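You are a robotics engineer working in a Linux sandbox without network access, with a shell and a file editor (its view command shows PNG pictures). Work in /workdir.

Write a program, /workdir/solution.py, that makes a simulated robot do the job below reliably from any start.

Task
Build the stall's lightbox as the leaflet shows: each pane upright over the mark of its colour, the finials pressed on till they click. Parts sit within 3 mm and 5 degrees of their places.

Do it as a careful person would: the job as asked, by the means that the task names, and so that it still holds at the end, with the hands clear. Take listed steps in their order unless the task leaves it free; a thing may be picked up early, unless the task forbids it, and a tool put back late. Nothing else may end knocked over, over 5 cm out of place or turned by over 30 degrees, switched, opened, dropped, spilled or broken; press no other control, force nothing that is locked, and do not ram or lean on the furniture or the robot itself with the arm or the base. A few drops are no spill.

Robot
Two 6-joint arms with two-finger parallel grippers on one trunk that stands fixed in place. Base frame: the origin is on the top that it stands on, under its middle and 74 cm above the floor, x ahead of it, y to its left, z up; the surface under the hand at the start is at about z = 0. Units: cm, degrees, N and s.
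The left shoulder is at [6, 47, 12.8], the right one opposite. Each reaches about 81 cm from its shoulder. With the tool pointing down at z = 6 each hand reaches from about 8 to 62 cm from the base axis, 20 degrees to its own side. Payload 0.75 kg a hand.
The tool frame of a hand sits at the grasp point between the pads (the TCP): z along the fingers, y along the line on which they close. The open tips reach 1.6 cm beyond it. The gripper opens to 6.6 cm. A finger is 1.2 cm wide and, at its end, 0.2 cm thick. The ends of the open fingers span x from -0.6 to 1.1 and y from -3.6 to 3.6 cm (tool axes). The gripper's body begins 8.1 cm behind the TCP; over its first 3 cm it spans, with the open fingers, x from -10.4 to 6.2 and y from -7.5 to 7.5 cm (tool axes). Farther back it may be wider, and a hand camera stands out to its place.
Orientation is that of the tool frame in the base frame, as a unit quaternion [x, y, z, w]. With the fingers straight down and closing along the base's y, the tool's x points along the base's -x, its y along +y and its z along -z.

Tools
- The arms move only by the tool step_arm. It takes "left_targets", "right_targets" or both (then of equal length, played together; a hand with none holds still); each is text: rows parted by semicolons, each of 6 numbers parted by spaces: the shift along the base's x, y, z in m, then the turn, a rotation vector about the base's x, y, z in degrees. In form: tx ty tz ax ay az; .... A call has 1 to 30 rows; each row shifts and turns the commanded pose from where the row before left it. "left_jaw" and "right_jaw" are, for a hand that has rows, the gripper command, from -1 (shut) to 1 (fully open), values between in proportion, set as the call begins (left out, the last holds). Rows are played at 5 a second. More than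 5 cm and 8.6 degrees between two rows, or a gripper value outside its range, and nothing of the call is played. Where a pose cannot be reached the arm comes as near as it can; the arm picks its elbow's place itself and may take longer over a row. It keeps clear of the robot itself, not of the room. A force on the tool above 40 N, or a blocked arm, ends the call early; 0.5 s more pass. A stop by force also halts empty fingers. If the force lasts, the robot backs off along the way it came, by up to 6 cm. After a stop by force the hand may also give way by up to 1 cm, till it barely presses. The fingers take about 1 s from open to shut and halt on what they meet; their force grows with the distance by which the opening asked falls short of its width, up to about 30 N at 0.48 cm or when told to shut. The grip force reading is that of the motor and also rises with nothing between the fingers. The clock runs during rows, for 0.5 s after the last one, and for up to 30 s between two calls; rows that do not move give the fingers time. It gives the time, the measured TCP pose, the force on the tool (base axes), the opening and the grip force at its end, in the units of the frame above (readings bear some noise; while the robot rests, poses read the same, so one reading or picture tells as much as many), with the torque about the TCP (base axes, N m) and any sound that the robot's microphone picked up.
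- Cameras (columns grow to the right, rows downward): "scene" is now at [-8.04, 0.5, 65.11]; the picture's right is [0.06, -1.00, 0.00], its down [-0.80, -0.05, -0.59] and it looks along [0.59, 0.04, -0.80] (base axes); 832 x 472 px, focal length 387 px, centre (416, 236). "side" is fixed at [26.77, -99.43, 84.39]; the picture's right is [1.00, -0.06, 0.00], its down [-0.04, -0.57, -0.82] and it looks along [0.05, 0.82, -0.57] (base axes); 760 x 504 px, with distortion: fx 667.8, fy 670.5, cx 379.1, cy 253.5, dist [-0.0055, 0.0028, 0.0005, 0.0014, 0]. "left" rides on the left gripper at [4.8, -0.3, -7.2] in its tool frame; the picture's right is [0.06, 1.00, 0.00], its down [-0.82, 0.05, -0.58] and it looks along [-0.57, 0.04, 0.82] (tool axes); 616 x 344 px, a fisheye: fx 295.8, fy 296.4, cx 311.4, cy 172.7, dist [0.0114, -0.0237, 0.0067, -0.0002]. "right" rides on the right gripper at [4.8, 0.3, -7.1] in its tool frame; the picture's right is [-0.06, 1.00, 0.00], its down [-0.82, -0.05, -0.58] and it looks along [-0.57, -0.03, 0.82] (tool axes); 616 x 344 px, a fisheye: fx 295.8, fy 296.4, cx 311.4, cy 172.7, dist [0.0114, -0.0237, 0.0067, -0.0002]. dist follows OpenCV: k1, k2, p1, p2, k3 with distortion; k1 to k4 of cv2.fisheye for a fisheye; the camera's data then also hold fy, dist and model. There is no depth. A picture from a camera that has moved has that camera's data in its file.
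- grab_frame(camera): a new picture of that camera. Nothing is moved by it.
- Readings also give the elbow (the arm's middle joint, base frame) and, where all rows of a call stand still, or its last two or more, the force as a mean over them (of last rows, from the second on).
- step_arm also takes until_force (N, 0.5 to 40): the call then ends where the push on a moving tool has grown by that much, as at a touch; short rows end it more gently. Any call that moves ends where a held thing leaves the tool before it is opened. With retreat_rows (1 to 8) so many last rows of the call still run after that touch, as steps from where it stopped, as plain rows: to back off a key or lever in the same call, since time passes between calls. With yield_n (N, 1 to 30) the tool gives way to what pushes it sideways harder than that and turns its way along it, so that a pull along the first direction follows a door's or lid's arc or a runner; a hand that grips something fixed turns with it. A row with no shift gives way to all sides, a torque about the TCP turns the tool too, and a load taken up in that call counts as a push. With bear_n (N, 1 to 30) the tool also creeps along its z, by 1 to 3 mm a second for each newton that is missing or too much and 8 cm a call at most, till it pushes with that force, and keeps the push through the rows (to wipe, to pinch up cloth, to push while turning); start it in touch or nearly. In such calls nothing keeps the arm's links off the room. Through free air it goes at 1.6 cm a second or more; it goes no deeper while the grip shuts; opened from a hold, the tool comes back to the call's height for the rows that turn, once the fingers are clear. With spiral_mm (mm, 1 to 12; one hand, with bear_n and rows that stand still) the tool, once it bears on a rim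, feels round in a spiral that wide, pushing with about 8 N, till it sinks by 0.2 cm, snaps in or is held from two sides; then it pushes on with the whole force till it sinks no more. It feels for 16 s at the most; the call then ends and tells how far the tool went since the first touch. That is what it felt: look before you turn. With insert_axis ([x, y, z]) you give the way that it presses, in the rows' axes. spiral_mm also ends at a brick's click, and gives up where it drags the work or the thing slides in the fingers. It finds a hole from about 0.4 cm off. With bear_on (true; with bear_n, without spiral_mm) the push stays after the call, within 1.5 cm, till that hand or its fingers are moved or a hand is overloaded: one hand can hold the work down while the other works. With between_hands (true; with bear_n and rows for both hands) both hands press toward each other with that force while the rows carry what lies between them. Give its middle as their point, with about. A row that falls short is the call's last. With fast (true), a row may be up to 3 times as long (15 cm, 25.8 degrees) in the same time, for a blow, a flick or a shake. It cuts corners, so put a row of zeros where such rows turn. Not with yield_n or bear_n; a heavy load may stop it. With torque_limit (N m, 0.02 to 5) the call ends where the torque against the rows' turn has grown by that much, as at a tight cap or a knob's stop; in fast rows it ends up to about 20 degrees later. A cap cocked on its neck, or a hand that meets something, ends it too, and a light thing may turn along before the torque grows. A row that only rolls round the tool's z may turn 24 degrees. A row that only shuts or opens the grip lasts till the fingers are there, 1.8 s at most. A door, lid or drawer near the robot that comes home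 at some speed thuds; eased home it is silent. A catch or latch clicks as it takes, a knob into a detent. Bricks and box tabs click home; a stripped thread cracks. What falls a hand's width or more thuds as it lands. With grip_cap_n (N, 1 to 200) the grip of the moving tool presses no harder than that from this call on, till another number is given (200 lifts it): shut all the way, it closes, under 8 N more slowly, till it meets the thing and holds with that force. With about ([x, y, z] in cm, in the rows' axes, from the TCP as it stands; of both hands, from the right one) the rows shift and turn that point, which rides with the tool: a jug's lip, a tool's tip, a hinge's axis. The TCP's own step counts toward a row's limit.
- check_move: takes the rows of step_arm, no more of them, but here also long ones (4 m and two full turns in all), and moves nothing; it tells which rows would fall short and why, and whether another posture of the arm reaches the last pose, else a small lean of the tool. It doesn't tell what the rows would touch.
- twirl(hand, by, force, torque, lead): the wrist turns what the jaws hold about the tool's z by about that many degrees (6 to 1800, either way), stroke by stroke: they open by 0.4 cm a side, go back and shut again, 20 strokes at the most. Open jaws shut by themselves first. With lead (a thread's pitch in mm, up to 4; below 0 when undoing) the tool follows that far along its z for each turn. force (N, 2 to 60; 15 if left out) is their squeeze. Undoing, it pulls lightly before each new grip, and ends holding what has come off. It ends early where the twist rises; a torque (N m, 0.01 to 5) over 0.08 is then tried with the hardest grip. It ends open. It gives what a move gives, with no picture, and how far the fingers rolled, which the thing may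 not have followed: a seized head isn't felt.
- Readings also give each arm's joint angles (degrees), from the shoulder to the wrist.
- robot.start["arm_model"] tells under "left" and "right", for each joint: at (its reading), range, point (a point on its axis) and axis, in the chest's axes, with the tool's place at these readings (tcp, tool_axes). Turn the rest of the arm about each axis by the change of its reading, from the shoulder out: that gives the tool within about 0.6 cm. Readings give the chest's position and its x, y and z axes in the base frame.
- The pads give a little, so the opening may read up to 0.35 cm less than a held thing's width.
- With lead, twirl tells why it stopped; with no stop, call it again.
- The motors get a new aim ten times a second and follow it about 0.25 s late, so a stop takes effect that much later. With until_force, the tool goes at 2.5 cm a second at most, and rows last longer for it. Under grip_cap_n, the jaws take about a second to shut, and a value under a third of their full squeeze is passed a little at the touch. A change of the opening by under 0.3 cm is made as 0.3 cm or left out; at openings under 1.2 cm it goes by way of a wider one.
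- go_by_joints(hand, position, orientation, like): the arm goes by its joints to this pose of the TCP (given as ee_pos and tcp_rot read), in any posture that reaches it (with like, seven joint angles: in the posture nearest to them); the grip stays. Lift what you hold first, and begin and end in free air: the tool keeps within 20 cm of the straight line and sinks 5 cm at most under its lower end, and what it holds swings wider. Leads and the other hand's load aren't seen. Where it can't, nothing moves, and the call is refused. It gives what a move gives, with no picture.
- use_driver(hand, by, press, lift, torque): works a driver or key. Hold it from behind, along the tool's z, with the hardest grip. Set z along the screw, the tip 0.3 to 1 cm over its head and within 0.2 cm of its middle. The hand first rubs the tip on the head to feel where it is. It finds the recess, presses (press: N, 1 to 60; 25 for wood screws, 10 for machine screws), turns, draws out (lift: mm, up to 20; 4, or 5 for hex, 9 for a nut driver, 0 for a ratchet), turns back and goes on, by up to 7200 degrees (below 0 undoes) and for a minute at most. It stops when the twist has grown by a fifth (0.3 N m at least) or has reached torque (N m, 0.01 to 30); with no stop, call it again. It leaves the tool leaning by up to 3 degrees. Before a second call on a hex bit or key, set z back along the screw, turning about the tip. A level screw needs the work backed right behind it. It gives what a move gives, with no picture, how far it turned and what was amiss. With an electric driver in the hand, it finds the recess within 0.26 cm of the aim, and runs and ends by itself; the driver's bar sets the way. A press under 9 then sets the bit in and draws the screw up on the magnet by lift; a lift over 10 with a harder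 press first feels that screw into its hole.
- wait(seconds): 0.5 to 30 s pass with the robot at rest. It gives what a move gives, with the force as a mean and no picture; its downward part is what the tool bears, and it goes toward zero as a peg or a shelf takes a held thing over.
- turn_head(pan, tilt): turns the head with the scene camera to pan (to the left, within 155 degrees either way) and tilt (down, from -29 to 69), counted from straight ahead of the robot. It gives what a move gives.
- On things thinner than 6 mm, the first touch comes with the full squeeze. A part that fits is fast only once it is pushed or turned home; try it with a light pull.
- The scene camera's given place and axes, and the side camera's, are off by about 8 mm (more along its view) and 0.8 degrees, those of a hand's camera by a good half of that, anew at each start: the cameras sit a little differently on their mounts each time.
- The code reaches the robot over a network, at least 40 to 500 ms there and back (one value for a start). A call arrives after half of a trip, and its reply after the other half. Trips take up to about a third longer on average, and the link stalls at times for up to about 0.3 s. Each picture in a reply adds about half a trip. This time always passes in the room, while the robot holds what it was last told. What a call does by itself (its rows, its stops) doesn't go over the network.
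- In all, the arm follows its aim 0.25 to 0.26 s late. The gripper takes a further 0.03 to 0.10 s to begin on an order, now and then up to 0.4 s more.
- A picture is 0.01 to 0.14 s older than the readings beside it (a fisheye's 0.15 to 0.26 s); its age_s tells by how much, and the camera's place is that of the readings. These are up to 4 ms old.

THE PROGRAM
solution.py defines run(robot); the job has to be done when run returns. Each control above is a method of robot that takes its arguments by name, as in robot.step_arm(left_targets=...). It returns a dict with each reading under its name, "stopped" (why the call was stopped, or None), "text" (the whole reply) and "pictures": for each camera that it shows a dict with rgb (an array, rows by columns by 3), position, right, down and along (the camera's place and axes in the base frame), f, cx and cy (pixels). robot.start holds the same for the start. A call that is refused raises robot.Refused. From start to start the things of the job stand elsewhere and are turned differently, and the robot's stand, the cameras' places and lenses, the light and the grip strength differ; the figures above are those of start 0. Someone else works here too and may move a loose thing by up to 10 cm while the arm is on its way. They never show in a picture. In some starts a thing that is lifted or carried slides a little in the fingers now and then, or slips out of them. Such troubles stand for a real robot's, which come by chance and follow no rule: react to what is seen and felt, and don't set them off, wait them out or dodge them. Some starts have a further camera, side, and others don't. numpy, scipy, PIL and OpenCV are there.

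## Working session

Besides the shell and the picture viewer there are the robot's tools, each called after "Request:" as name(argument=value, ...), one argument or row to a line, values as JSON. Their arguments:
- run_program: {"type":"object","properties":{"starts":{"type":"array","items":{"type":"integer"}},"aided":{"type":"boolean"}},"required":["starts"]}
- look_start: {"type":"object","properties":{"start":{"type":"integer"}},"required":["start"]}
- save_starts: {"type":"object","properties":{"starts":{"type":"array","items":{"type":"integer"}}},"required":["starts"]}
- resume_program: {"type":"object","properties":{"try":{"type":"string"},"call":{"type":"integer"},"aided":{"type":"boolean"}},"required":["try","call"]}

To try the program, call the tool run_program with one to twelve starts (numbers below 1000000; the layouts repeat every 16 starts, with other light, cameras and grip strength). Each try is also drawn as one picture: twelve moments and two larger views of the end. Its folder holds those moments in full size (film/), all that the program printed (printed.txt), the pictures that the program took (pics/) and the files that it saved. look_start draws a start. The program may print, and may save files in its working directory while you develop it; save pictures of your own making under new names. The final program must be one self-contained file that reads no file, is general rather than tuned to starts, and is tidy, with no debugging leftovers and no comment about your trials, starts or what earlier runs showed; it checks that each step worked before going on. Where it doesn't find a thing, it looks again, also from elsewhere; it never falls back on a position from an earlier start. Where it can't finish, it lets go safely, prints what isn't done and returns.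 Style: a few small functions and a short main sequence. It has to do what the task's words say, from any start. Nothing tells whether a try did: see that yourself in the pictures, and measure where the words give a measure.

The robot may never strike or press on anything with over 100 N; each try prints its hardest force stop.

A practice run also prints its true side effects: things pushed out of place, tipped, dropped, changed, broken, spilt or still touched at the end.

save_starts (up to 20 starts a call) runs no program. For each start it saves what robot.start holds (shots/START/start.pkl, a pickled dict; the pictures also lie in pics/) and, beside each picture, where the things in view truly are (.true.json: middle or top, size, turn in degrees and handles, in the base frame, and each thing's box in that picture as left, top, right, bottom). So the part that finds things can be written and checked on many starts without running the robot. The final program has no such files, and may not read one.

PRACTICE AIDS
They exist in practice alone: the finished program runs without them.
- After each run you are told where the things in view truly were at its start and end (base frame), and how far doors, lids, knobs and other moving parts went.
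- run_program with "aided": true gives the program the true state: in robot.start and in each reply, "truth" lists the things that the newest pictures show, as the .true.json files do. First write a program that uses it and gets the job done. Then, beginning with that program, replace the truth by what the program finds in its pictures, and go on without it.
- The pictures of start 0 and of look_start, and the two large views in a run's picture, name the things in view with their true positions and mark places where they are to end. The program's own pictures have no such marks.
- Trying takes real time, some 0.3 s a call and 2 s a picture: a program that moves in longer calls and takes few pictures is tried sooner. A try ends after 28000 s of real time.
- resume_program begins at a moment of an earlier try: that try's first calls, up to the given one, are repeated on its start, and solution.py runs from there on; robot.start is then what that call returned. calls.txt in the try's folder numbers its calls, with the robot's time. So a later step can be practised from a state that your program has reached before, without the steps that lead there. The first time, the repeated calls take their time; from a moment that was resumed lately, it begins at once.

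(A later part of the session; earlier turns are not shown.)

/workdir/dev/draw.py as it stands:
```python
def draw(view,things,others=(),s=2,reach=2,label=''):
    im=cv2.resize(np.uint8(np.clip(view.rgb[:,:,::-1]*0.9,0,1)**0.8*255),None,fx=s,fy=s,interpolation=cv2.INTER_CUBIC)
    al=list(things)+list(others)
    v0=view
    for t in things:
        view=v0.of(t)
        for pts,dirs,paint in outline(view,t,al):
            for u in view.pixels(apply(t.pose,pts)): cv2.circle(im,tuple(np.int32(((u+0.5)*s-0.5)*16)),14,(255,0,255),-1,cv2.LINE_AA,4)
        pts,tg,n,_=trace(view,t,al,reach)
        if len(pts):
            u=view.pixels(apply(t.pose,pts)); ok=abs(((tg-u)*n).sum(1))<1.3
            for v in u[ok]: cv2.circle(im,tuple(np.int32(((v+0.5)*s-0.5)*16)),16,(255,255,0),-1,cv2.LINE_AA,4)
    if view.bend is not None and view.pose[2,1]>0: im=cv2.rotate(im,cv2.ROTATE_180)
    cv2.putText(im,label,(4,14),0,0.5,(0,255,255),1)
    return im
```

```bash
cd /workdir && cat src/f_survey.py
```

```text
# ---------------------------------------------------------------- finding things

def patches(view, paint, z, step=0.25, extent=(30, 60)):
    """Connected patches of a paint, as seen on level z: an array of x and y for each, largest first."""
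    cells = grid(step, *extent, 0) + [0, 0, z]
    pixels = view.pixels(cells)
    mask = (sample(view.painted(paint), pixels) > 0.5) & view.frames(pixels)
    count, labels = cv2.connectedComponents(np.uint8(mask).reshape(2 * int(extent[0] / step) + 1, -1))
    return sorted((cells[labels.ravel() == k, :2] for k in range(1, count)), key=len, reverse=True)


def square_pose(patch):
    """Pose of the smallest rectangle round a patch, turned by at most 45 degrees."""
    centre, _, yaw = cv2.minAreaRect(np.float32(patch))
    return shift(*centre) @ turn(2, (yaw + 45) % 90 - 45)


def find_plinth(bench):
    """Sets the plinth's frame from a scene picture; False if that does not show it."""
    view = bench.overview()
    view.pose, view.spread = shift(-35) @ view.pose, np.full(6, 1e-4)
    candidates = []
    for patch in patches(view, 'red', PLINTH_TOP)[:5]:
        plinth = Plinth()
        plinth.pose, plinth.spread = square_pose(patch), np.r_[2, 2, 2, 0.01, 0.01, 5]
        search([view], plinth, [], np.vstack([np.diag([1.2, 1.2, 0, 0, 0, 2]), np.r_[1.5 * view.pose[:3, 2], 0, 0, 0]]), (0.5, 0.3, 0.25))
        adjust([view], [plinth], reaches=(3, 2))
        candidates.append(plinth)
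    best = max(candidates, key=lambda p: p.support, default=None)
    if best is None or best.fit < 0.4:
        return False
    bench.head = inv(best.pose) @ shift(-35)
    # What lifts the plinth off the table is the camera's error along its view, which the arms do not share.
    for arm in bench.arms:
        arm.base = inv(shift(*-view.pose[:3, 2] * best.pose[2, 3] / view.pose[2, 2]) @ best.pose) @ shift(-35)
    return True


def sight_plinth(bench, view):
    """Keeps a camera pose that was fitted to the plinth, for the calibration of its arm."""
    if bench.plinth.support > 60 and bench.plinth.fit > 0.6:
        view.arm.sightings.append((view.arm.q, view.pose, view.doubt))
        calibrate(view.arm)
        return True
    return False


def sight_fingers(arm, view):
    own = copy.copy(view)
    own.pose, own.spread, own.balls, own.fingers = np.eye(4), np.full(6, 1e-4), np.zeros((0, 4)), 0 * view.fingers
    tips = Fingertips(inv(arm.nominal_mount), arm.gap)
    search([own], tips, [], np.diag([0.5, 0.5, 1, 0, 0, 0]), (0.3, 0.2, 0.12))
    adjust([own], [tips], reaches=(8, 4, 2))
    if tips.fit > 0.7:
        arm.finger_sightings = [(tips.pose, tips.doubt)]


def calibrate_on_plinth(bench, arm):
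    """Shows the plinth to the arm's camera from postures that differ widely, and returns these views."""
    options = bench.viewpoints(arm, (0, 0, PLINTH_TOP), (26, 29, 32), (45, 55, 65, 75), 14)
    options = options[bench.room(arm, options, FLOOR, balls=bench.body(arm.partner)) > 5]
    been, views = [arm.aim], []
    for _ in range(8):
        apart = cdist(options * [2, 1, 1, 1, 1, 1], np.array(been) * [2, 1, 1, 1, 1, 1])
        been.append(options[(np.minimum(apart.min(1), 70) - 0.3 * apart[:, -1]).argmax() if been[1:] else apart.argmin()])
        bench.travel(arm, been[-1])
        view = bench.look(arm)
        seems = Plinth()
        search([view], seems, [], np.diag([1.5, 1.5, 0, 0, 0, 2]), (0.5, 0.4, 0.3))
        view.pose, view.spread = inv(seems.pose) @ view.pose, np.r_[1, 1, 1, 3, 3, 3]
        adjust([view], [bench.plinth], reaches=(8, 5, 3, 2))
        sight_fingers(arm, view)
        if sight_plinth(bench, view):
            views.append(view)
        if len(views) >= 4 and arm.finger_sightings:
            return views
    raise Trouble('the %s camera could not be calibrated' % arm.name)


def tour(bench):
    """Pictures of all the room in which parts may lie."""
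    views = []
    for side in (1, -1):
        for x, y, z, slant in ((-13, 10, 1, 0.3), (-12, 27, 1, 0.3), (3, 28, 2, 0.2), (4, 26, 7, 0.9)):
            direction = np.array([-slant, 0, 1]) + bench.random.normal(0, 0.1, 3)
            with contextlib.suppress(Trouble):
                views.append(bench.look_at(grid(4, 8, 12, 0) + [x, side * y, z], direction, (27, 32)))
    for arm in bench.arms:
        bench.park(arm)
    return views + [bench.overview()]


def read_marks(views):
    """The colour of the mark on each side of the plinth."""
    seen = []
    for Q in QUARTERS:
        points = apply(Q, grid(1, 0, 2, 0) + [6.59, 0, PLINTH_TOP])
        seen.append(np.median(np.vstack([sample(v.rgb, v.pixels(points))[v.shows(points)] for v in views]), axis=0))
    return min(itertools.permutations(COLOURS),
               key=lambda order: norm(np.diff(np.log(np.divide(seen, [PAINTS[colour][1][2] for colour in order])))))


# Points in a part that show one paint from most sides; the first is looked for first.
SIGNS = {
    'roof': [((0, 0, 4.2), 'brass')] + [((x, y, 0.6), 'red') for x in (-6.6, 0, 6.6) for y in (-6.6, 6.6)],
    'pane': [((0, y, z), None) for z in (11.9, 7, 2.6) for y in (-4.6, 4.6)],
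    'post': [((x, x, z), 'wood') for z in (8, 4, 13) for x in (-0.5, 0.5)] + [((0, 0, 15), 'brass')],
    'candle': [((0, 0, 5.5), 'flame')],
    'finial': [((0, 0, 1.2), 'brass')],
}
# Points beside a part that do not show that paint.
BESIDE = {
    'roof': [(x, y, 0.6) for x, y in ((-9, 0), (9, 0), (0, -9), (0, 9))],
    'pane': [(0, y, z) for y, z in ((-6, 11), (6, 11), (-6, 5), (6, 5), (-3, 13.7), (3, 13.7))],
    'post': [(x, y, 8) for x, y in ((-2, 0), (2, 0), (0, -2), (0, 2))],
    'candle': [(x, y, 5.5) for x, y in ((-1.5, 0), (1.5, 0), (0, -1.5), (0, 1.5))],
    'finial': [(0, -2, 1.2), (0, 2, 1.2), (0, 0, -1), (0, 0, 3.4)],
}
KIT = [('roof', None, 1)] + [('pane', colour, 1) for colour in COLOURS] + [('post', None, 4), ('finial', None, 4), ('candle', None, 1)]
SURE, LIKELY = 0.78, 0.6


def merit(part):
    return part.standing + part.fit / 2


def lying(kind):
    return shift(z=WIDTH[kind] / 2) @ turn(1, 90)


def ground(points):
    """The height of the table, the board or the plinth under each point."""
    x, y = np.abs(points[:, :2]).T
    return np.select([np.maximum(x, y) < PLINTH_HALF, (x < BOARD_HALF[0]) & (y < BOARD_HALF[1])], [PLINTH_TOP, BOARD_TOP])


def paint_at(views, points, paint):
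    """How well the views that frame each point agree that it has this paint."""
    total, count = 0, 2
    for view in views:
        pixels = view.pixels(points)
        weight = view.frames(pixels)
        total, count = total + weight * sample(view.painted(paint, 1.5), pixels), count + weight
    return total / count


def sharpest(views, points, boxes, count=5):
    """The views that show these points largest."""
    size = [view.shows(points, boxes).mean() * view.focal[0] / norm(points.mean(0) - view.eye) for view in views]
    return [views[k] for k in np.argsort(size)[::-1][:count] if size[k] > 0]


def without(view, boxes):
    """The view with these boxes masked out."""
    view = copy.copy(view)
    view.fingers = view.fingers.copy()
    for T, half in boxes:
        corners = cuboid((T, half + 0.3))
        if angle(corners - view.eye, view.pose[:3, 2]).max() < 75:
            cv2.fillConvexPoly(view.fingers, cv2.convexHull(np.int32(view.pixels(corners))), 1)
    return view


def hunches(views, kind, colour, others):
    """Where the paint suggests such a part: for each of the likeliest spots, the poses that it may have there."""
    signs = [(np.array(point, float), paint or colour) for point, paint in SIGNS[kind]]
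    cells, poses = grid(0.5, 27, 52, 0) - 6 * X, []
    cells = cells[box_distance(cells + 2 * Z, FURNITURE[1:]).min(1) > 0.5]
    cells[:, 2] = ground(cells)
    taken = [box for other in others for box in other.boxes()]
    views = [without(view, taken) for view in views]
    for attitude in [np.eye(4)] + [lying(kind)] * (kind != 'roof'):
        anchor = apply(attitude, signs[0][0])
        spots = cells[box_distance(cells + anchor[2] * Z, taken).min(1) > 0.4]
        spots = spots[np.argsort(-paint_at(views, spots + anchor[2] * Z, signs[0][1]))[:800]]
        yaws = np.arange(0, 360, 15.0 if signs[1:] else 30.0 if attitude[2, 2] < 0.5 else 360)
        poses.append((nudge(np.c_[spots, 0 * spots])[:, None] @ turn(2, yaws) @ shift(*-anchor[:2]) @ attitude).reshape(-1, 4, 4))
    poses = np.vstack(poses)
    score = np.mean([paint_at(views, apply(poses, [point])[:, 0], paint) for point, paint in signs], axis=0)
    score -= 0.7 * np.mean([paint_at(views, apply(poses, [point])[:, 0], signs[len(signs) // 2][1]) for point in BESIDE[kind]], axis=0)
    middles = apply(poses, [np.mean([point for point, _ in signs], axis=0)])[:, 0]
    score[box_distance(middles * [1, 1, 0] + 2 * Z, FURNITURE[1:]).min(1) < 1] = 0
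    for _ in range(4):
        best = score.argmax()
        if score[best] < 0.05:
            return
        yield poses[best]
        score[norm(middles - middles[best], axis=1) < 1.8] = 0


def variants(kind, pose):
    """Poses that are easily taken for this one."""
    if kind in ('roof', 'pane'):
        return [pose]
    if kind == 'post':
        return pose @ turn(2, np.arange(-30, 60, 15.0))
    sign = np.array(SIGNS[kind][0][0], float)
    spot = apply(pose, sign)[None] * [1, 1, 0]
    spot = shift(*spot[0, :2], ground(spot)[0])
    lies = turn(2, np.arange(0, 360, 30.0)) @ shift(-sign[2]) @ lying(kind)
    return spot @ np.vstack([lies, [np.eye(4)]])


def swings(part, sizes):
    """Shifts of these sizes along x, y and z, and turns round them about the part's middle."""
    lever = part.pose[:3, 3] - part.boxes()[0][0][:3, 3]
    return np.block([[np.eye(3), np.zeros((3, 3))], [np.cross(np.radians(np.eye(3)), lever), np.eye(3)]]) * np.c_[sizes]


def pin_down(views, kind, colour, pose, others):
    """The part that fits the views best near this pose; `standing` tells how well it stands out."""
    trials = [Part(kind, T, colour) for T in variants(kind, pose)]
    corners = np.vstack([cuboid(box) for box in trials[-1].boxes()])
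    views = sharpest(views, corners, [box for other in others for box in other.boxes()])
    shifts = nudge(np.pad(grid(0.25, 1, 1, 0), ((0, 0), (0, 3))))
    for part in trials:
        scores = contrast(views, part, others, shifts @ part.pose, 0.3)
        part.pose, part.standing = shifts[scores.argmax()] @ part.pose, scores.max()
    trials = sorted(trials, key=lambda part: -part.standing)[:3]
    for part in trials:
        tilt = 7 if kind == 'candle' else 3
        part.spread = np.r_[0.4, 0.4, 0.2 if kind in ('candle', 'roof') else 0.06, tilt, tilt, 10]
        search(views, part, others, swings(part, part.spread), (0.5, 0.3, 0.2))
        adjust([copy.copy(view) for view in views], [part], others, (4, 2))
        part.standing = contrast(views, part, others, part.pose[None], 0.3)[0]
    return max(trials, key=merit)


def find(views, kind, colour, others):
    """The likeliest part of this kind that is not among the others, or None."""
    found = []
    for pose in hunches(views, kind, colour, others):
        part = pin_down(views, kind, colour, pose, others)
        if box_distance(part.boxes()[0][0][:3, 3], [box for other in others for box in other.boxes()]).min() > 0.15:
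            found.append(part)
            if merit(part) > SURE:
                break
    return max(found, key=merit, default=None)


def stripes(view, post, others):
    """For each face of a post: 1 if the view shows a groove's brass floor on it, -1 if it shows none, else 0."""
    verdicts, boxes = np.zeros(4), [box for other in others for box in other.boxes()]
    heights = np.arange(3.5, 14, 0.5)
    spine = apply(post.pose, np.outer(heights, Z))
    if norm(spine.mean(0) - view.eye) > 32 or view.shows(spine, boxes).mean() < 0.3:
        return verdicts
    seems = Part('post', post.pose)
    search([view], seems, others, np.diag([0.3, 0.3, 0, 0, 0, 0]), (0.4, 0.25))
    for k, face in enumerate(seems.pose @ QUARTERS):
        points = apply(face, [[0.8, y, z] for z in heights for y in np.linspace(-0.6, 0.6, 9)])
        rows = view.shows(points, boxes).reshape(-1, 9).all(1)
        if abs(heading(apply(inv(face), view.eye))) < 25 and rows.sum() > 4:
            rgb = sample(view.rgb, view.pixels(points)).reshape(-1, 9, 3)[rows] + 0.02
            blue = np.median(np.log(rgb[..., 2] / rgb[..., 0]), axis=0)
            dip = min(blue[:2].max(), blue[-2:].max()) - blue[3:6].min()
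            verdicts[k] = 1 * (dip > 0.45) - 1 * (dip < 0.15)
    return verdicts


def find_grooves(bench, views, post):
    """Looks at a post's faces till it is known which two have the grooves, and turns its frame to match."""
    others = [bench.plinth] + [part for part in bench.parts if part is not post]
    for attempt in range(6):
        post.pose = pin_down(views, 'post', None, post.pose, others).pose
        verdicts = sum(stripes(view, post, others) for view in views)
        verdicts = np.sign(verdicts - np.roll(verdicts, 2))
        if verdicts.all():
            post.pose = post.pose @ QUARTERS[(verdicts + np.roll(verdicts, -1)).argmax()]
            post.examined = True
            return
        faces = (post.pose @ QUARTERS)[verdicts == 0]
        face = faces[np.argmax(faces[:, :3, 0] @ unit(np.array([-20, 0, 40]) - post.pose[:3, 3]) + attempt * bench.random.random(len(faces)))]
        aside = 0.25 * np.sign(face[0, 1]) * (-1) ** (attempt + 1)
        with contextlib.suppress(Trouble):
            views.append(bench.look_at(apply(face, grid(1, 0, 0, 4) + [1, 0, 10]), face[:3, :3] @ [1, aside, 0.8], (17, 21, 25)))
    raise Trouble('the grooves of a post cannot be made out')


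def take_stock(bench):
    """Looks for the parts whose whereabouts are not known."""
    def missing():
        return [(kind, colour) for kind, colour, count in KIT
                for _ in range(count - sum((part.kind, part.colour) == (kind, colour) for part in bench.parts))]

    views = tour(bench) if missing() else []
    for kind, colour in missing():
        others = [bench.plinth] + bench.parts
        part = find(views, kind, colour, others)
        if part and merit(part) < SURE:
            with contextlib.suppress(Trouble):
                views.append(bench.look_at(cuboid(part.boxes()[0]), np.array([-0.7, 0, 1]), (24, 29)))
            part = find(views, kind, colour, others)
        if part and merit(part) > LIKELY:
            bench.parts.append(part)
    if missing():
        raise Trouble('the %s cannot be found' % Part(missing()[0][0], None, missing()[0][1]))
    if bench.fixtures[0] is UNKNOWN:
        bench.fixtures = [(part.pose @ HOLDERS[part.kind][0], HOLDERS[part.kind][1]) for part in bench.parts if part.kind in HOLDERS]
    for post in [part for part in bench.parts if part.kind == 'post' and not part.examined]:
        find_grooves(bench, views, post)
```

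```bash
cd /workdir && cat src/g_plan.py src/i_main.py
```

```text
# ---------------------------------------------------------------- choosing a hand and a grasp

def grasps(points, azimuths, tilts, depth, cost, skews=(0,)):
    """Tool poses in a part's frame that pinch it at these points, and what it costs to place it so.

    A skewed grasp serves only to move a part that lies in a tight spot.
    """
    rows = list(itertools.product(points, skews, azimuths, tilts))
    return (np.array([shift(*p) @ turn(0, s) @ turn(2, a) @ turn(1, t) @ DOWN @ shift(-PAD, 0, -depth) for p, s, a, t in rows]),
            np.array([np.inf if s else cost(p, abs(t)) for p, s, _, t in rows]))


def up_to(limit):
    return range(-limit, limit + 1, 10)


ROUND = range(0, 360, 20)
GRASPS = {
    'candle': grasps([(0, 0, 3)], ROUND, up_to(70), 0.3, lambda p, t: t / 40),
    'post': grasps([(0, 0, z) for z in (5, 7, 9, 11, 13)], range(0, 360, 90), up_to(90), 0.3, lambda p, t: p[2] / 8 + t / 80),
    'pane': grasps([(0, y, z) for y in (-3.2, -1.6, 0, 1.6, 3.2) for z in (10, 11.3)], (90, 270), up_to(80), 0.2,
                   lambda p, t: abs(p[1]) / 5 + t / 60),
    'roof': grasps([(0, 0, 4.3)], ROUND, up_to(40), 0.6, lambda p, t: t / 20),
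    'finial': grasps([(0, 0, 1.2)], (0, 180), up_to(140), 1.1, lambda p, t: abs(t - 50) / 40 + max(t - 90, 0), (0, -25, 25, 90)),
}
ASTRIDE, STRADDLE = grasps([(0, 0, 2.3)], ROUND, up_to(30), 1.65, lambda p, t: t / 15), 0.8
# For each kind: the opening to reach for it, the turns that leave it the same,
# and how far over its joint it arrives.
OPENING = {'candle': 6.2, 'post': 3.4, 'pane': 2.2, 'roof': 4.6, 'finial': 3.2}
SYMMETRY = {'candle': ROUND, 'post': (0,), 'pane': (0, 180), 'roof': range(0, 360, 90), 'finial': ROUND}
HOVER = {'candle': 1.5, 'post': 1.5, 'pane': PIN + 1, 'roof': 1.5, 'finial': 1.5}
BACK, LIFT, LET_GO = shift(z=-6), shift(z=3.5), 1.4
DETOUR = 1.5

# A place for a part: `entry` is how far over it the part first meets what takes it, and
# `corners` are the posts that it goes onto or between.
Place = collections.namedtuple('Place', 'kind colour pose entry corners')
# `early` is how far over the goal a pane is let go, to slide down its grooves. Without a place, the
# part is only set down at the goal. With `giver`, a grasp and a pose, the other hand brings it first.
Plan = collections.namedtuple('Plan', 'cost arm part grasp place goal early giver', defaults=(0, None))
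NO_PLAN = Plan(np.inf, *[None] * 5)


def rate(bench, arm, part, stations, gaps):
    """The cost of each row of tool poses that one arm is to pass through; infinite where it cannot."""
    q = arm.posture(np.stack(stations, 1))
    spare = slack(q).min(1)
    cost = np.where((spare > 2.5) & (np.abs(np.diff(q, axis=1)).max((1, 2)) < 45), 4 / spare, np.inf)
    boxes, tightest = bench.obstacles(part), np.full(len(q), 9.0)
    for k, gap in enumerate(gaps):
        good = np.flatnonzero(np.isfinite(cost))
        if len(good):
            floor, room = (bench.room(arm, q[good, k], some, gap, margin=0.6) for some in (FLOOR, boxes[len(FLOOR):]))
            cost[good[(room <= 0) | (floor < -0.1)]] = np.inf
            tightest[good] = np.minimum(tightest[good], np.abs(room))
    return cost + 1 / (tightest + 0.4)


def rate_picks(bench, arm, part, poses, grasp):
    """The cost of each grasp with which the arm may take the part at each of these poses: (poses, grasps)."""
    clear = (box_distance(apply(grasp, HAND_BALLS[:, :3]), BLOCKS[part.kind]).min(2) - HAND_BALLS[:, 3]).min(1) > 0.5
    at = (np.array(poses)[:, None] @ grasp).reshape(-1, 4, 4)
    cost = rate(bench, arm, part, [at, at @ BACK, LIFT @ at], (OPENING[part.kind], OPEN, WIDTH[part.kind]))
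    return np.where(clear, cost.reshape(len(poses), -1), np.inf)


def holds(bench, arm, part):
    """The grasps with which the arm has the part or may take it, and what each costs."""
    if arm.held:
        return inv(arm.grip)[None], np.zeros(1)
    grasp, cost = GRASPS[part.kind]
    return grasp, rate_picks(bench, arm, part, [part.pose], grasp)[0] + np.isinf(cost) + (np.inf if arm.partner.held else 0)


def placings(bench, arm, part, places, grasp, cost):
    """For each grasp, the best plan to bring the part, held so, into one of the places."""
    width, options, costs = WIDTH[part.kind], [], []
    for place in places:
        for spin, early in itertools.product(SYMMETRY[part.kind], (0, 1, 2, 3) if part.kind == 'pane' else (0,)):
            at = place.pose @ turn(2, spin) @ grasp
            heights = (place.entry + HOVER[part.kind], early, (place.entry + early) / 2)
            costs.append(cost + early / 2 + rate(bench, arm, part, [shift(z=z) @ at for z in heights] + [shift(z=early) @ at @ BACK],
                                                 (width, width + LET_GO, width, width + LET_GO)))
            options.append((place, place.pose @ turn(2, spin), early))
    return [Plan(c.min(), arm, part, G, *options[c.argmin()]) for G, c in zip(grasp, np.transpose(costs))]


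def handover(bench, part, grasp, pick_costs, endings):
    """The best plan in which one hand takes the part and passes it to the hand that places it."""
    taker, balls = endings[0].arm, hand_balls(OPENING[part.kind])
    giver, middle = taker.partner, BLOCKS[part.kind][0][0]
    meetings = np.array([shift(x, y, z) @ turn(2, yaw) @ turn(0, lean) @ inv(middle) for x in (-16, -8) for y in (-12, 0, 12)
                         for z in (20, 28) for yaw in range(0, 360, 30) for lean in (-40, 0, 40)])
    meetings = meetings[box_distance(apply(meetings, part.balls(np.eye(4))[:, :3]), bench.obstacles(part)).min((1, 2)) > 4]
    pairs = []
    for ending in sorted(endings, key=lambda plan: plan.cost)[:30]:
        for k in np.argsort(pick_costs)[:150]:
            apart = (cdist(apply(grasp[k], balls[:, :3]), apply(ending.grasp, balls[:, :3])) - balls[:, 3] - balls[:, 3:]).min()
            if apart > 1 and np.isfinite(ending.cost + pick_costs[k]):
                pairs.append((ending.cost + pick_costs[k] + 1 / apart, k, ending))
    best = NO_PLAN
    for cost, k, ending in sorted(pairs, key=lambda pair: pair[0])[:25]:
        hands = ((giver, meetings @ grasp[k]), (taker, meetings @ ending.grasp))
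        total = cost + DETOUR + sum(rate(bench, arm, part, [at, at @ BACK], (OPEN, OPEN)) - 0.3 for arm, at in hands)
        for m in np.argsort(total)[:5]:
            q = [arm.posture(np.array([at[m], at[m] @ BACK])) for arm, at in hands]
            if total[m] < best.cost and bench.apart(giver, *q, OPENING[part.kind]) > 0.8:
                best = ending._replace(cost=total[m], part=part, giver=(grasp[k], meetings[m]))
    return best


def set_down(bench, part, starts, endings):
    """The best plan to set the part down on a free spot from which it can be placed."""
    upright = part.origin[2, 2] > 0.7 and part.kind not in HOLDERS
    level = shift(z=BOARD_TOP) @ (np.eye(4) if upright else lying(part.kind))
    spots = np.array([shift(x, y) @ turn(2, yaw) @ level for x in (-13, -6, 1) for y in range(-24, 25, 6) for yaw in range(0, 360, 30)])
    reach = norm(part.balls(np.eye(4))[:, :2], axis=1).max() + 3.5
    spots = spots[box_distance(spots[:, :3, 3] + Z, bench.obstacles(part)[len(FLOOR):]).min(1) > reach]
    best = NO_PLAN
    if len(spots):
        there = {arm: rate_picks(bench, arm, part, spots, GRASPS[part.kind][0]) for arm in bench.arms}
        onward = np.min([(there[arm] + [plan.cost for plan in endings[arm]]).min(1) for arm in bench.arms], axis=0)
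        for arm, (grasp, cost) in starts.items():
            total = cost + (rate_picks(bench, arm, part, spots, grasp) if arm.held else there[arm]) + onward[:, None] + DETOUR
            s, g = np.unravel_index(total.argmin(), total.shape)
            if total[s, g] < best.cost:
                best = Plan(total[s, g], arm, part, grasp[g], None, spots[s])
    return best


def choose(bench, places):
    """The best plan that takes a part to one of these places, or nearer to it."""
    parts = [arm.held for arm in bench.arms if arm.held] or [part for part in bench.parts if not part.placed]
    options, cases, known = [NO_PLAN], [], {}
    for part in parts:
        own = [place for place in places if (place.kind, place.colour) == (part.kind, part.colour)]
        if not own:
            continue
        if part.colour not in known:
            known[part.colour] = {arm: placings(bench, arm, part, own, *GRASPS[part.kind]) for arm in bench.arms}
        starts, endings = {arm: holds(bench, arm, part) for arm in bench.arms}, known[part.colour]
        cases.append((part, starts, endings))
        for arm, (grasp, cost) in starts.items():
            plans = placings(bench, arm, part, own, grasp, cost) if arm.held else endings[arm]
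            options += [plan._replace(cost=plan.cost + extra, part=part) for plan, extra in zip(plans, cost)]
    for part, starts, endings in cases:
        if min(plan.cost for plan in options) > min(plan.cost for arm in bench.arms for plan in endings[arm]) + DETOUR + 1:
            if part.kind in HOLDERS:
                options += [handover(bench, part, *starts[arm.partner], endings[arm]) for arm in bench.arms]
            if part.kind not in HOLDERS or part.kind == 'post' and np.isinf([plan.cost for plan in options]).all():
                options.append(set_down(bench, part, starts, endings))
    best = min(options, key=lambda plan: plan.cost)
    if not np.isfinite(best.cost):
        raise Trouble('no hand can bring a %s to its place' % places[0].kind)
    return best


# ---------------------------------------------------------------- the job

def get_bearings(bench):
    """Finds the plinth, calibrates both arms on it, and returns the colours of its marks."""
    for arm in bench.arms:
        arm.follow([bench.rest_posture(arm)])
    for pan, tilt in ((0, 55), (15, 50), (-15, 60), (0, 45)):
        bench.robot.turn_head(pan=pan, tilt=tilt)
        if find_plinth(bench):
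            break
    else:
        raise Trouble('the plinth cannot be found')
    views = []
    for arm in bench.arms:
        views += calibrate_on_plinth(bench, arm)
        bench.park(arm)
    return read_marks(views)


def leaflet(marks):
    """The steps in their order; the places of one step may be filled in any order."""
    far_first = (1, 2, 0, 3)
    on_pin = shift(z=TENON + POST_BODY + ROOF_PLATE + 0.2)
    panes = [Place('pane', colour, QUARTERS[k] @ shift(PITCH, 0, PLINTH_TOP), POST_BODY, ((k + 1) % 4, (k + 2) % 4))
             for k, colour in enumerate(marks)]
    return ([[Place('candle', None, shift(z=PLINTH_TOP), 0.8, ())]]
            + [[Place('post', None, CORNERS[k], TENON, ())] for k in far_first]
            + [panes, [Place('roof', None, shift(z=EAVES), PIN, (0, 1, 2, 3))]]
            + [[Place('finial', None, on_pin @ CORNERS[k], PIN - ROOF_PLATE - 0.2, (k,))] for k in far_first])


def recover(bench):
    """Gets the hands clear of things after a setback; a part that is still held stays in its hand."""
    for arm in bench.arms:
        with contextlib.suppress(Trouble):
            if arm.held:
                arm.jaws(0)
                check_grip(bench, arm)
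        with contextlib.suppress(Trouble):
            if arm.held and not arm.partner.held:
                lift(bench, arm)
            elif arm.gap < OPEN - 0.2:
                let_go(arm)


def fill(bench, places):
    """Brings parts into these places, and tries again after each setback."""
    for _ in range(8 + 3 * len(places)):
        try:
            take_stock(bench)
            plan = choose(bench, places)
            fetch(bench, plan)
            if plan.place is None:
                put_down(bench, plan.arm, plan.goal)
                continue
            put_in(bench, plan)
            places = [place for place in places if place is not plan.place]
            if not places:
                return
        except Trouble as trouble:
            print('Setback: %s.' % trouble)
            recover(bench)
    raise Trouble('a %s could not be put in' % places[0].kind)


def stand_back(bench):
    """Puts back what a hand still holds, and parks both arms."""
    for arm in bench.arms:
        with contextlib.suppress(Trouble):
            if arm.held:
                put_down(bench, arm, arm.held.origin)
    for arm in bench.arms:
        with contextlib.suppress(Trouble):
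            bench.park(arm)


def run(robot):
    bench = Bench(robot)
    try:
        for places in leaflet(get_bearings(bench)):
            fill(bench, places)
        print('The lightbox is built.')
    except Trouble as trouble:
        done = collections.Counter(part.kind for part in bench.parts if part.placed)
        todo = collections.Counter(kind for kind, _, count in KIT for _ in range(count)) - done
        print('Gave up: %s. Not in place: %s.' % (trouble, ', '.join('%d x %s' % (n, kind) for kind, n in todo.items())))
    stand_back(bench)
```

```bash
cd /workdir && cat src/h_handle.py dev/dbg.py dev/lib.py
```

```text
# ---------------------------------------------------------------- taking and placing a part

FIXED = np.full(6, 1e-4)


def slips(arm, part):
    """Likely moves of a held part: it can slide between the pads, and swing about the line on which they close."""
    tool = arm.tool()
    swing = np.r_[np.cross(np.radians(tool[:3, 1]), part.pose[:3, 3] - tool[:3, 3]), tool[:3, 1]]
    return np.vstack([np.c_[(tool[:3, :3] * [0.6, 0.25, 0.6]).T, np.zeros((3, 3))], 7 * swing])


def lose(bench, part, what):
    """Forgets where a part is, so that it is looked for anew."""
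    bench.parts.remove(part)
    raise Trouble('the %s %s' % (part, what))


def sight(bench, arm, part):
    """Fits a part to a new picture of the camera whose hand is to take it."""
    giver, others = arm.partner, [bench.plinth] + [other for other in bench.parts if other is not part]
    views = [bench.look(arm)]
    if giver.held is part:
        views.append(bench.overview())
        adjust(views[1:], [bench.plinth], bench.parts)
    for view in views:
        view.spread = FIXED
    if part.kind == 'finial' and part.pose[2, 3] < EAVES:
        part.pose = pin_down(views, part.kind, None, part.pose, others).pose
    search(views, part, others, slips(giver, part) if giver.held is part else np.diag([0.5, 0.5, 0.05, 0, 0, 3]))
    part.spread = np.r_[0.3, 0.3, 0.1, 1, 1, 3]
    adjust(views, [part], others)
    made_out = part.fit > 0.45 and part.support > 15
    if giver.held is part:
        if not made_out:
            raise Trouble('the %s cannot be made out in the fingers' % part)
        giver.grip = inv(giver.tool()) @ part.pose
    elif not made_out:
        lose(bench, part, 'is not where it was')


def gripping(arm):
    return abs(arm.gap - WIDTH[arm.held.kind] + 0.1) < min(0.6, 0.5 * WIDTH[arm.held.kind])


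def check_grip(bench, arm):
    if not gripping(arm):
        part, arm.held = arm.held, None
        if arm.partner.held is part:
            raise Trouble('the other hand missed the %s' % part)
        lose(bench, part, 'is not in the fingers')


def differ(A, B, distance, degrees):
    v = gap_between(A, B)
    return norm(v[:3]) > distance or norm(v[3:]) > degrees


def seize(bench, arm, part, grasp):
    """Closes the fingers on a part that is loose, or held out by the other hand."""
    expected = part.pose @ grasp
    bench.travel(arm, arm.posture(expected @ BACK), opening=OPEN)
    sight(bench, arm, part)
    at = part.pose @ grasp
    if differ(expected, at, 2, 20):
        raise Trouble('the %s is not quite where it seemed to be' % part)
    arm.creep(at @ shift(z=-3), opening=OPENING[part.kind])
    arm.creep(at @ shift(z=-0.8))
    arm.settle(at, within=0.12)
    arm.jaws(0)
    # The fingers centre the part and square it to their pads.
    slip = unnudge(inv(arm.tool()) @ part.pose @ grasp) * [1, 0, 1, 0, 1, 0]
    arm.held, arm.grip = part, nudge(slip) @ inv(grasp)
    check_grip(bench, arm)


def lift(bench, arm):
    """Raises the held part till it is clear of what it stood on or in."""
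    start = arm.tool()
    for height in np.arange(1, 15) * 1.2:
        balls = arm.held.balls(arm.held.pose)
        if (box_distance(balls[:, :3], bench.obstacles(arm.held)).min(1) - balls[:, 3]).min() > 0.6:
            return
        arm.creep(shift(z=height) @ start, learn=0.3)


def pick(bench, arm, part, grasp):
    at = part.pose @ grasp
    bench.make_way(arm, arm.posture(np.array([at @ BACK, at, LIFT @ at])))
    seize(bench, arm, part, grasp)
    part.origin = part.pose
    arm.creep(LIFT @ arm.tool())
    lift(bench, arm)
    check_grip(bench, arm)


def carry(bench, arm, pose, *later):
    """Brings the held part to a pose, with the other arm clear of that and of the later ones."""
    postures = arm.posture(np.array([pose, *later]) @ inv(arm.grip))
    bench.make_way(arm, postures)
    bench.travel(arm, postures[0])
    check_grip(bench, arm)


def fetch(bench, plan):
    """Gets the part into the hand that is to place it."""
    first, grasp = (plan.arm.partner, plan.giver[0]) if plan.giver else (plan.arm, plan.grasp)
    if not first.held:
        pick(bench, first, plan.part, grasp)
    if plan.giver:
        carry(bench, first, plan.giver[1])
        seize(bench, plan.arm, plan.part, plan.grasp)
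        let_go(first)
        check_grip(bench, plan.arm)


class Watch:
    """The free arm's camera, looking at a joint from two sides while the other arm works on it."""

    def __init__(self, bench, plan):
        self.bench, self.part, self.arm, self.free = bench, plan.part, plan.arm, plan.arm.partner
        self.anchor, self.slipped = None, False
        arm, free, entry = self.arm, self.free, plan.place.entry
        half, top = BLOCKS[self.part.kind][0][1], max(T[2, 3] + size[2] for T, size in BLOCKS[self.part.kind]) - 0.5
        foot = np.array([[x, y, 0.2] for x in (-half[0], half[0]) for y in (-half[1], half[1])])
        joint = apply(shift(z=entry) @ plan.goal, np.vstack([foot, foot + 1.5 * Z]))
        around = np.vstack([apply(shift(z=entry) @ plan.goal, foot * 0.7 + top * Z), joint[:4] * [1.3, 1.3, 0] + 4 * Z])
        target, at = joint.mean(0), shift(z=plan.early) @ plan.goal @ inv(arm.grip)
        sweep = np.vstack([bench.body(arm), bench.body(arm, arm.posture(np.array([at, at @ BACK])))])
        best = 35 if target[2] < 10 else 14
        q = bench.viewpoints(free, target, (15, 19, 24, 30), best + np.array([-12, 0, 12, 26]), 12)
        q = q[bench.room(free, q, bench.obstacles(), OPEN, balls=sweep) > 1]
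        if not len(q):
            raise Trouble('the place of the %s cannot be seen' % self.part)
        rays, boxes = (free.tool(q) @ free.mount())[:, :3, 3] - target, bench.obstacles(self.part)
        cost = (norm(rays, axis=1) / 15 + 2 / slack(q) + np.abs(np.degrees(np.arcsin(unit(rays)[:, 2])) - best) / 35
                - 3 * bench.visible(free, q, joint, boxes) - bench.visible(free, q, around, boxes))
        level = unit(rays[:, :2])
        self.postures, self.pairs = q, cost + cost[:, None] + 3 * (level @ level.T) ** 4 + cdist(q, q, 'chebyshev') / 150
        self.move_on(self.pairs.min(1) + np.abs(q - free.aim).max(1) / 300)

    def move_on(self, costs):
        """Takes the camera to the cheapest station that it can get to."""
        for k in np.argsort(costs)[:12]:
            way = self.bench.route(self.free, self.postures[k])
            if way is not None:
                self.station = k
                return self.free.follow(way, opening=OPEN)
            self.pairs[:, k] += 1
        raise Trouble('the place of the %s cannot be seen' % self.part)

    def views(self):
        bench, arm = self.bench, self.arm
        first, then = bench.look(self.free), arm.tool()
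        self.move_on(self.pairs[self.station])
        views = [first, bench.look(self.free)]
        if arm.held:
            first.carried = {arm.held: arm.tool() @ inv(then)}
        return views + ([] if self.part.kind == 'pane' else [bench.look(arm)])

    def measure(self):
        """Fits the part, the posts and the cameras to new pictures; False if the part is not made out."""
        bench, part, views = self.bench, self.part, self.views()
        for view in views:
            bench.align(view)
        ways = slips(self.arm, part) if self.arm.held else swings(part, [0.2, 0.2, 0.6, 2, 2, 1])
        near = copy.copy(part)
        others = [other for other in bench.parts if other is not part]
        self.slipped = search(views, part, others, ways) > search(views, near, others, ways / 4) + 0.025
        if not self.slipped:
            part.pose = near.pose
        part.spread = np.r_[0.3, 0.3, 0.3 if self.slipped or self.anchor is None else 0.12, 2, 2, 0.5 if part.kind == 'post' else 2]
        posts = [p for p in bench.posts.values() if p is not part]
        for post in posts:
            post.spread = np.r_[0.04, 0.04, 0.02, 1, 1, 0.3]
        adjust(views, [bench.plinth, part] + posts, bench.parts, (6, 4, 2))
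        return part.fit > 0.4 and part.support > 20

    def measure_load(self):
        """Measures the grip. Unless the part has slipped, this starts from the first result, so that errors do not add up."""
        arm = self.arm
        check_grip(self.bench, arm)
        arm.grip = arm.grip if self.anchor is None else self.anchor
        if not (self.measure() or self.measure()):
            raise Trouble('the %s cannot be made out in the fingers' % self.part)
        arm.grip = inv(arm.tool()) @ arm.held.pose
        if self.slipped or self.anchor is None:
            self.anchor = arm.grip


def pin_tops(poses):
    return np.array([apply(T, [0, 0, TENON + POST_BODY + 1]) @ [1, 1j, 0] for T in poses])


def leaning(bench, plan):
    """The goal, moved along with the tops of the posts that take the part."""
    if not plan.place.corners:
        return plan.goal
    should = pin_tops([CORNERS[k] for k in plan.place.corners])
    are = pin_tops([bench.posts[k].pose for k in plan.place.corners])
    spin = np.angle(((are - are.mean()) * (should - should.mean()).conj()).sum(), deg=True)
    off = are.mean() - should.mean()
    return moved(plan.goal, [off.real, off.imag, 0, 0, 0, spin])


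def splay(bench, plan):
    """How far the two posts of a pane stand wider apart at their tops than they should."""
    a, b = pin_tops([bench.posts[k].pose for k in plan.place.corners])
    return abs(a - b) - 2 * PITCH


def enter(bench, plan, watch):
    """Touches down lightly, a little elsewhere each time, till the part sinks into its joint."""
    arm, hover, misses = plan.arm, HOVER[plan.part.kind], 0
    for _ in range(16):
        watch.measure_load()
        mouth = shift(z=plan.place.entry) @ leaning(bench, plan)
        off = gap_between(mouth, arm.held.pose)
        near = norm(off[:2]) < 0.5 and norm(off[3:5]) < (12 if plan.part.kind == 'finial' and off[2] < 0 else 3.5)
        if near and off[2] < -0.35:
            return
        if differ(plan.grasp, inv(arm.grip), 1, 15):
            raise Trouble('the %s has shifted in the fingers' % plan.part)
        if off[2] < (0.2 if near else hover - 0.8):
            arm.creep(shift(z=(0.4 if near else hover - 0.5) - off[2]) @ arm.tool(), learn=0)
        if not near or off[2] > 1:
            arm.settle(shift(z=hover - 0.6) @ mouth @ inv(arm.grip), arm.grip, 0.15)
            arm.creep(shift(z=0.5) @ mouth @ inv(arm.grip))
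            continue
        aside = 0.05 * np.sqrt(max(misses - 1, 0)) * np.array([np.cos(2.4 * misses), np.sin(2.4 * misses)])
        over = shift(*aside, 0.25) @ mouth @ inv(arm.grip)
        arm.settle(over, arm.grip)
        arm.creep(shift(z=-0.95) @ over, learn=0)
        if arm.tool()[2, 3] > over[2, 3] - 0.5:
            arm.creep(shift(z=0.7) @ arm.tool(), learn=0)
        misses += 1
    raise Trouble('the %s does not go in' % plan.part)


def slide(plan, start, end, goal):
    """Moves a part that is in its joint from one height over its goal to another, in short steps; returns where it got to."""
    for height in np.linspace(start, end, int(abs(end - start) / 1.1) + 2)[1:]:
        plan.arm.creep(shift(z=height) @ goal @ inv(plan.arm.grip), learn=0.5 * (height > 0))
        reached = plan.part.pose[2, 3] - goal[2, 3]
        if reached > height + 1.2:
            break
    return reached


def insert(bench, plan, watch):
    """Gets the part into its joint and down it; a pane that spreads its posts has missed a groove."""
    arm, kind, entry = plan.arm, plan.part.kind, plan.place.entry
    for _ in range(4):
        enter(bench, plan, watch)
        goal, height = leaning(bench, plan), entry - 0.7
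        if kind == 'pane':
            goal, height = plan.goal, slide(plan, height, 5, plan.goal)
            watch.measure()
        if kind != 'pane' or splay(bench, plan) < 0.45:
            height = slide(plan, height, plan.early or (0.1 if kind == 'finial' else -0.3), goal)
            if height < plan.early + (0.9 if kind == 'pane' else 0.55):
                return
        slide(plan, height, entry + HOVER[kind], goal)
    raise Trouble('the %s does not go down' % plan.part)


def bear_down(arm):
    """Pushes down harder and harder, keeping the tool over its spot, till something clicks."""
    bias, clicks, spot = arm.bias, arm.clicks, arm.tool()
    for _ in range(16):
        arm.creep(shift(z=arm.tool()[2, 3] - spot[2, 3] - 0.8) @ spot, learn=0.8)
        if arm.clicks > clicks or arm.force[2] > 34:
            break
    arm.bias = bias


def press(bench, part):
    """Sets the nearly shut fingertips astride a finial's point and presses it home."""
    grasp, cost = ASTRIDE
    at = part.pose @ grasp
    costs = [cost + rate(bench, arm, part, [at, shift(z=-0.5) @ at, at @ BACK], (STRADDLE, STRADDLE, OPEN))
             + bench.random.uniform(0, 0.5, len(at)) for arm in bench.arms]
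    k, g = np.unravel_index(np.argmin(costs), np.shape(costs))
    arm, point = bench.arms[k], apply(part.pose, 2.3 * Z)
    bench.make_way(arm, arm.posture(np.array([at[g], at[g] @ BACK])))
    bench.travel(arm, arm.posture(at[g] @ BACK), opening=OPEN)
    sight(bench, arm, part)
    at = shift(*apply(part.pose, 2.3 * Z) - point) @ at[g]
    arm.creep(shift(z=1.8) @ at, opening=STRADDLE)
    arm.settle(shift(z=0.6) @ at)
    arm.creep(at, learn=0)
    bear_down(arm)
    let_go(arm)


def let_go(arm):
    arm.creep(arm.tool(), learn=0)
    arm.jaws(min(OPEN, arm.gap + LET_GO))
    arm.held = None
    arm.creep(arm.tool() @ BACK, learn=0)


def put_down(bench, arm, goal):
    part = arm.held
    carry(bench, arm, LIFT @ goal, goal)
    arm.creep(shift(z=0.7) @ goal @ inv(arm.grip))
    arm.creep(shift(z=-0.2) @ goal @ inv(arm.grip), learn=0)
    let_go(arm)
    part.pose = goal


def put_in(bench, plan):
    """Brings the held part into its place, and makes sure that it sits there."""
    arm, part, place, clicks = plan.arm, plan.part, plan.place, plan.arm.clicks
    carry(bench, arm, shift(z=place.entry + HOVER[part.kind]) @ plan.goal, plan.goal)
    watch = Watch(bench, plan)
    insert(bench, plan, watch)
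    let_go(arm)
    part.pose = leaning(bench, plan)
    if not (watch.measure() or watch.measure()):
        lose(bench, part, 'is not in its place')
    if part.kind == 'finial':
        for _ in range(4):
            if arm.clicks == clicks:
                press(bench, part)
        if arm.clicks == clicks:
            raise Trouble('the finial does not click')
    else:
        off = gap_between(plan.goal, part.pose)
        if norm(off[:2]) > 0.5 or off[2] > 0.4 or norm(off[3:5]) > 4.5:
            raise Trouble('the %s does not sit right' % part)
    part.placed = True
    if part.kind == 'post':
        bench.posts[[np.allclose(T, place.pose) for T in CORNERS].index(True)] = part


# ======== practice-only helpers
import pickle, time, faulthandler, threading, os, sys
np.set_printoptions(suppress=True,linewidth=200,precision=2)
def watchdog(seconds):
    def bark():
        print('WATCHDOG', flush=True); faulthandler.dump_traceback(file=sys.stdout); sys.stdout.flush()
        import _thread; _thread.interrupt_main()
        k=threading.Timer(20, lambda: os._exit(3)); k.daemon=True; k.start()
    t = threading.Timer(seconds, bark); t.daemon = True; t.start(); return t
class Spy:
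    def __init__(s,robot): s.r=robot; s.start=robot.start; s.Refused=robot.Refused; s.last=robot.start; s.n=0; s.truth=robot.start.get('truth'); s.t=0; s.log=[]
    def __getattr__(s,k):
        if k=='C': return None
        f=getattr(s.r,k)
        def g(**a):
            r=f(**a); s.n+=1; s.truth=r.get('truth',s.truth); s.t=r.get('time_s',s.t)
            if 'time_s' in r:
                s.last=r
                extra=[l for l in r['text'].split('\n') if not l.startswith(('time_s','left_','right_','chest','head','left joints','right joints'))]
                if extra or r['stopped']: print('   #%d t=%.0f'%(s.n,s.t),r['stopped'] or '',extra)
            return r
        return g
def true_things(bench,name):
    tr=bench.robot.truth; C=np.array(bench.robot.C)
    return [(np.array(t['centre'])-[C[0],C[1],0],t['yaw'],t['tilt']) for t in tr if name in t['name']]
def true_near(bench,part):
    c=apply(part.pose,[0,0,{'post':8.05,'pane':6.25,'roof':2.7,'finial':1.3,'candle':3.35}[part.kind]])
    L=true_things(bench,part.kind)
    if not L: return 'no truth'
    t=min(L,key=lambda t:norm(t[0]-c))
    return '%s true %s yaw %d tilt %d | est-true %s yaw %.1f tilt %.1f'%(part,t[0],t[1],t[2],c-t[0],heading(part.pose[:,0]),angle(part.pose[:3,2],Z))
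def snap(bench,view,things,label='',s=1.5):
    bench.snaps=getattr(bench,'snaps',0)+1
    cv2.imwrite('s%03d_%s.jpg'%(bench.snaps,label.replace(' ','_')),draw(view,things,[bench.plinth]+bench.parts,s=s,label='%d %s'%(bench.snaps,label)),[cv2.IMWRITE_JPEG_QUALITY,88])
class Pk(pickle.Pickler):
    def persistent_id(s,o):
        if isinstance(o,type) and o.__module__=='<run_path>': return o.__name__
        if isinstance(o,Spy): return 'None'
        if isinstance(o,np.ndarray) and o.dtype==np.float32 and o.ndim==3: return 'blank'
def keep(bench,label,*objs):
    bench.kept=getattr(bench,'kept',0)+1
    with open('k%03d_%s_c%d.pkl'%(bench.kept,label,bench.robot.n),'wb') as f: Pk(f).dump((bench,bench.robot.truth,getattr(bench.robot,'C',None),objs))
def truth_parts(bench):
    out=[]
    for t in bench.robot.start['truth']:
        k=t['name'].split()[-1]
        if k not in BLOCKS: continue
        c=np.array(t['centre'])-[bench.robot.C[0],bench.robot.C[1],0]
        if k=='finial': T=shift(*c)@turn(2,t['yaw']-90)@turn(1,90)@shift(z=-1.3)
        else: T=shift(*c)@turn(2,t['yaw']+(90 if k=='pane' else 0))@shift(z=-t['size'][2]/2)
        out.append(Part(k,T,t['name'].split()[0] if k=='pane' else None))
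    return out
def begin(robot):
    spy=Spy(robot); bench=Bench(spy)
    if spy.truth: spy.C=[t for t in spy.truth if 'plinth' in t['name']][0]['centre']
    return bench
class Upk(pickle.Unpickler):
    def persistent_load(s,n): return None if n=='None' else np.zeros((344,616,3),'f4') if n=='blank' else globals()[n]
def resume(robot,path):
    bench,truth,C,objs=Upk(open(path,'rb')).load()
    spy=Spy(robot); spy.C=C; spy.truth=spy.truth or truth; spy.n=int(path.split('_c')[-1][:-4]); bench.robot=spy
    for a in bench.arms:
        a.robot=spy
        if getattr(a,'open_view',None) is None: a.open_view=View(pickle.load(open('/workdir/shots/0/start.pkl','rb'))['pictures'][a.name],a.tool()@a.mount(),np.ones(6),a); a.open_view.cover_fingers(a.mount(),OPEN)
    return bench,objs
def tru(bench,part):
    c=apply(part.pose,[0,0,{'post':8.05,'pane':6.25,'roof':2.7,'finial':1.3,'candle':3.35}[part.kind]])
    return min(true_things(bench,part.kind),key=lambda t:norm(t[0]-c))
_adjust=adjust; DBG=dict(bench=None,tag='',snap=True)
class PkV(Pk):
    pass
def light(v):
    v=copy.copy(v); v.maps={}; return v
def adjust(views,things,others=(),reaches=(6,3,2)):
    b=DBG['bench']; real=[t for t in things if isinstance(t,Part)]
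    if b is None or not real or sys._getframe(1).f_code.co_name not in ('sight','measure'): return _adjust(views,things,others,reaches)
    before=[t.pose for t in list(views)+list(things)]; _adjust(views,things,others,reaches); p=real[0]
    who=sys._getframe(2).f_code.co_name; b.snaps=getattr(b,'snaps',0)+1
    print(' [%d] #%d %s %s fit %.2f/%d moved %s'%(b.snaps,b.robot.n,who,true_near(b,p) if b.robot.truth else '%s at %s'%(p,p.pose[:3,3]),p.fit,p.support,gap_between(before[len(views)+list(things).index(p)],p.pose)))
    ims=[draw(v,things,[b.plinth]+b.parts,s=1,label='%d %s %s'%(b.snaps,who,v.arm.name if v.arm else 'scene'))[:344,:616] for v in views]
    cv2.imwrite('s%03d_%s.jpg'%(b.snaps,p.kind),np.hstack(ims),[cv2.IMWRITE_JPEG_QUALITY,85])
    vs=[light(v) for v in views]
    for v,T in zip(vs,before): v.fitted=v.pose; v.pose=T
    with open('v%03d_%s.pkl'%(b.snaps,p.kind),'wb') as f: Pk(f).dump((b,b.robot.truth,getattr(b.robot,'C',None) if b.robot.truth else None,(vs,list(things),before[len(views):])))
_vinit=View.__init__
def vinit(self,picture,pose,spread,arm=None):
    _vinit(self,picture,pose,spread,arm); b=DBG['bench']
    if b: self.tag='%03d_%s'%(b.robot.n+1,arm.name if arm else 'scene')
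View.__init__=vinit
def _pid(s,o):
    if isinstance(o,type) and o.__module__=='<run_path>': return o.__name__
    if isinstance(o,Spy): return 'None'
    if isinstance(o,np.ndarray) and o.dtype==np.float32 and o.ndim>=2 and o.size>1e5: return 'blank'
Pk.persistent_id=_pid
import glob,pickle,json,sys,os,time
exec(''.join(open(f).read() for f in sorted(glob.glob('/workdir/src/*.py'))))
np.set_printoptions(suppress=True,linewidth=170,precision=2)
exec(open('/workdir/dev/draw.py').read())
def loadpic(f):
    d=json.load(open(f[:-4]+'.json')); d['rgb']=cv2.imread(f)[:,:,::-1].copy(); return d
def sheet(ims,cols,out='/workdir/v.png'):
    h=max(i.shape[0] for i in ims); w=max(i.shape[1] for i in ims)
    ims=[np.pad(i,((0,h-i.shape[0]),(0,w-i.shape[1]),(0,0))) for i in ims]
    while len(ims)%cols: ims.append(np.zeros_like(ims[0]))
    cv2.imwrite(out,np.vstack([np.hstack(ims[i:i+cols]) for i in range(0,len(ims),cols)]))
def nominal(h):
    sd=SIDES[h]; r=unit(np.array([0.06*sd,0.998,0])); a=np.array([-0.574,0.0345*sd,0.818]); a=unit(a-r*(r@a))
    M=shift(4.75,-0.29*sd,-7.09); M[:3,:3]=np.column_stack([r,np.cross(a,r),a]); return M

class Upk(pickle.Unpickler):
    def persistent_load(s,n): return None if n=='None' else np.zeros((344,616,3),'f4') if n=='blank' else globals()[n]
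def unkeep(f): return Upk(open(f,'rb')).load()
def true_parts(tr,C):
    out=[]
    for t in tr:
        k=t['name'].split()[-1]
        if k not in BLOCKS: continue
        c=np.array(t['centre'])-[C[0],C[1],0]
        if k=='finial' or (k=='candle' and t['tilt']>60): T=shift(*c)@turn(2,t['yaw']-90)@turn(1,90)@shift(z=-1.3 if k=='finial' else -3.35)
        else: T=shift(*c)@turn(2,t['yaw']+(90 if k=='pane' else 0))@shift(z=-t['size'][2]/2)
        out.append(Part(k,T,t['name'].split()[0] if k=='pane' else None))
    return out
def ideal(s):
    st=pickle.load(open('/workdir/shots/%d/start.pkl'%s,'rb')); tr={}
    for f in glob.glob('/workdir/shots/%d/pics/*.true.json'%s):
        for t in json.load(open(f))['things']: tr[(t['name'],tuple(t.get('centre',())))]=t
    tr=list(tr.values())
    class R:
        start=st
        def grab_frame(s,camera): return st
    b=Bench(R()); C=[t for t in tr if 'plinth' in t['name']][0]['centre']; b.head=shift(-C[0],-C[1])
    for a in b.arms: a.base=b.head
    b.parts=true_parts(tr,C); return b,C
def tours():
    for f in sorted(glob.glob('/workdir/runs/0[23]*/k*tour*.pkl')):
        b,tr,C,(views,tr0)=unkeep(f)
        for v in views: v.rgb=np.float32(v.rgb); v.maps={}
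        yield f.split('/')[3][4:],b,views,true_parts(tr0,C)
def picfile(folder,tag):
    grabs=[int(l.split()[0]) for l in open(folder+'/calls.txt') if 'grab_frame' in l]
    pics=[f for f in sorted(glob.glob(folder+'/pics/*.png'),key=lambda f:int(f.split('/')[-1].split('_')[0])) if '/000_' not in f]
    n=int(tag.split('_')[0])-1; f=pics[grabs.index(n)-len(grabs)]
    assert f.endswith(tag.split('_')[1]+'.png'),(f,tag); return f
def revive(views,folder):
    for v in views:
        w=View(loadpic(picfile(folder,v.tag)),v.pose,v.spread); v.rgb=w.rgb; v.maps={}
    return views
def vload(f):
    b,tr,C,(vs,things,before)=unkeep(f); revive(vs,os.path.dirname(f)); return b,tr,C,vs,things,before
```

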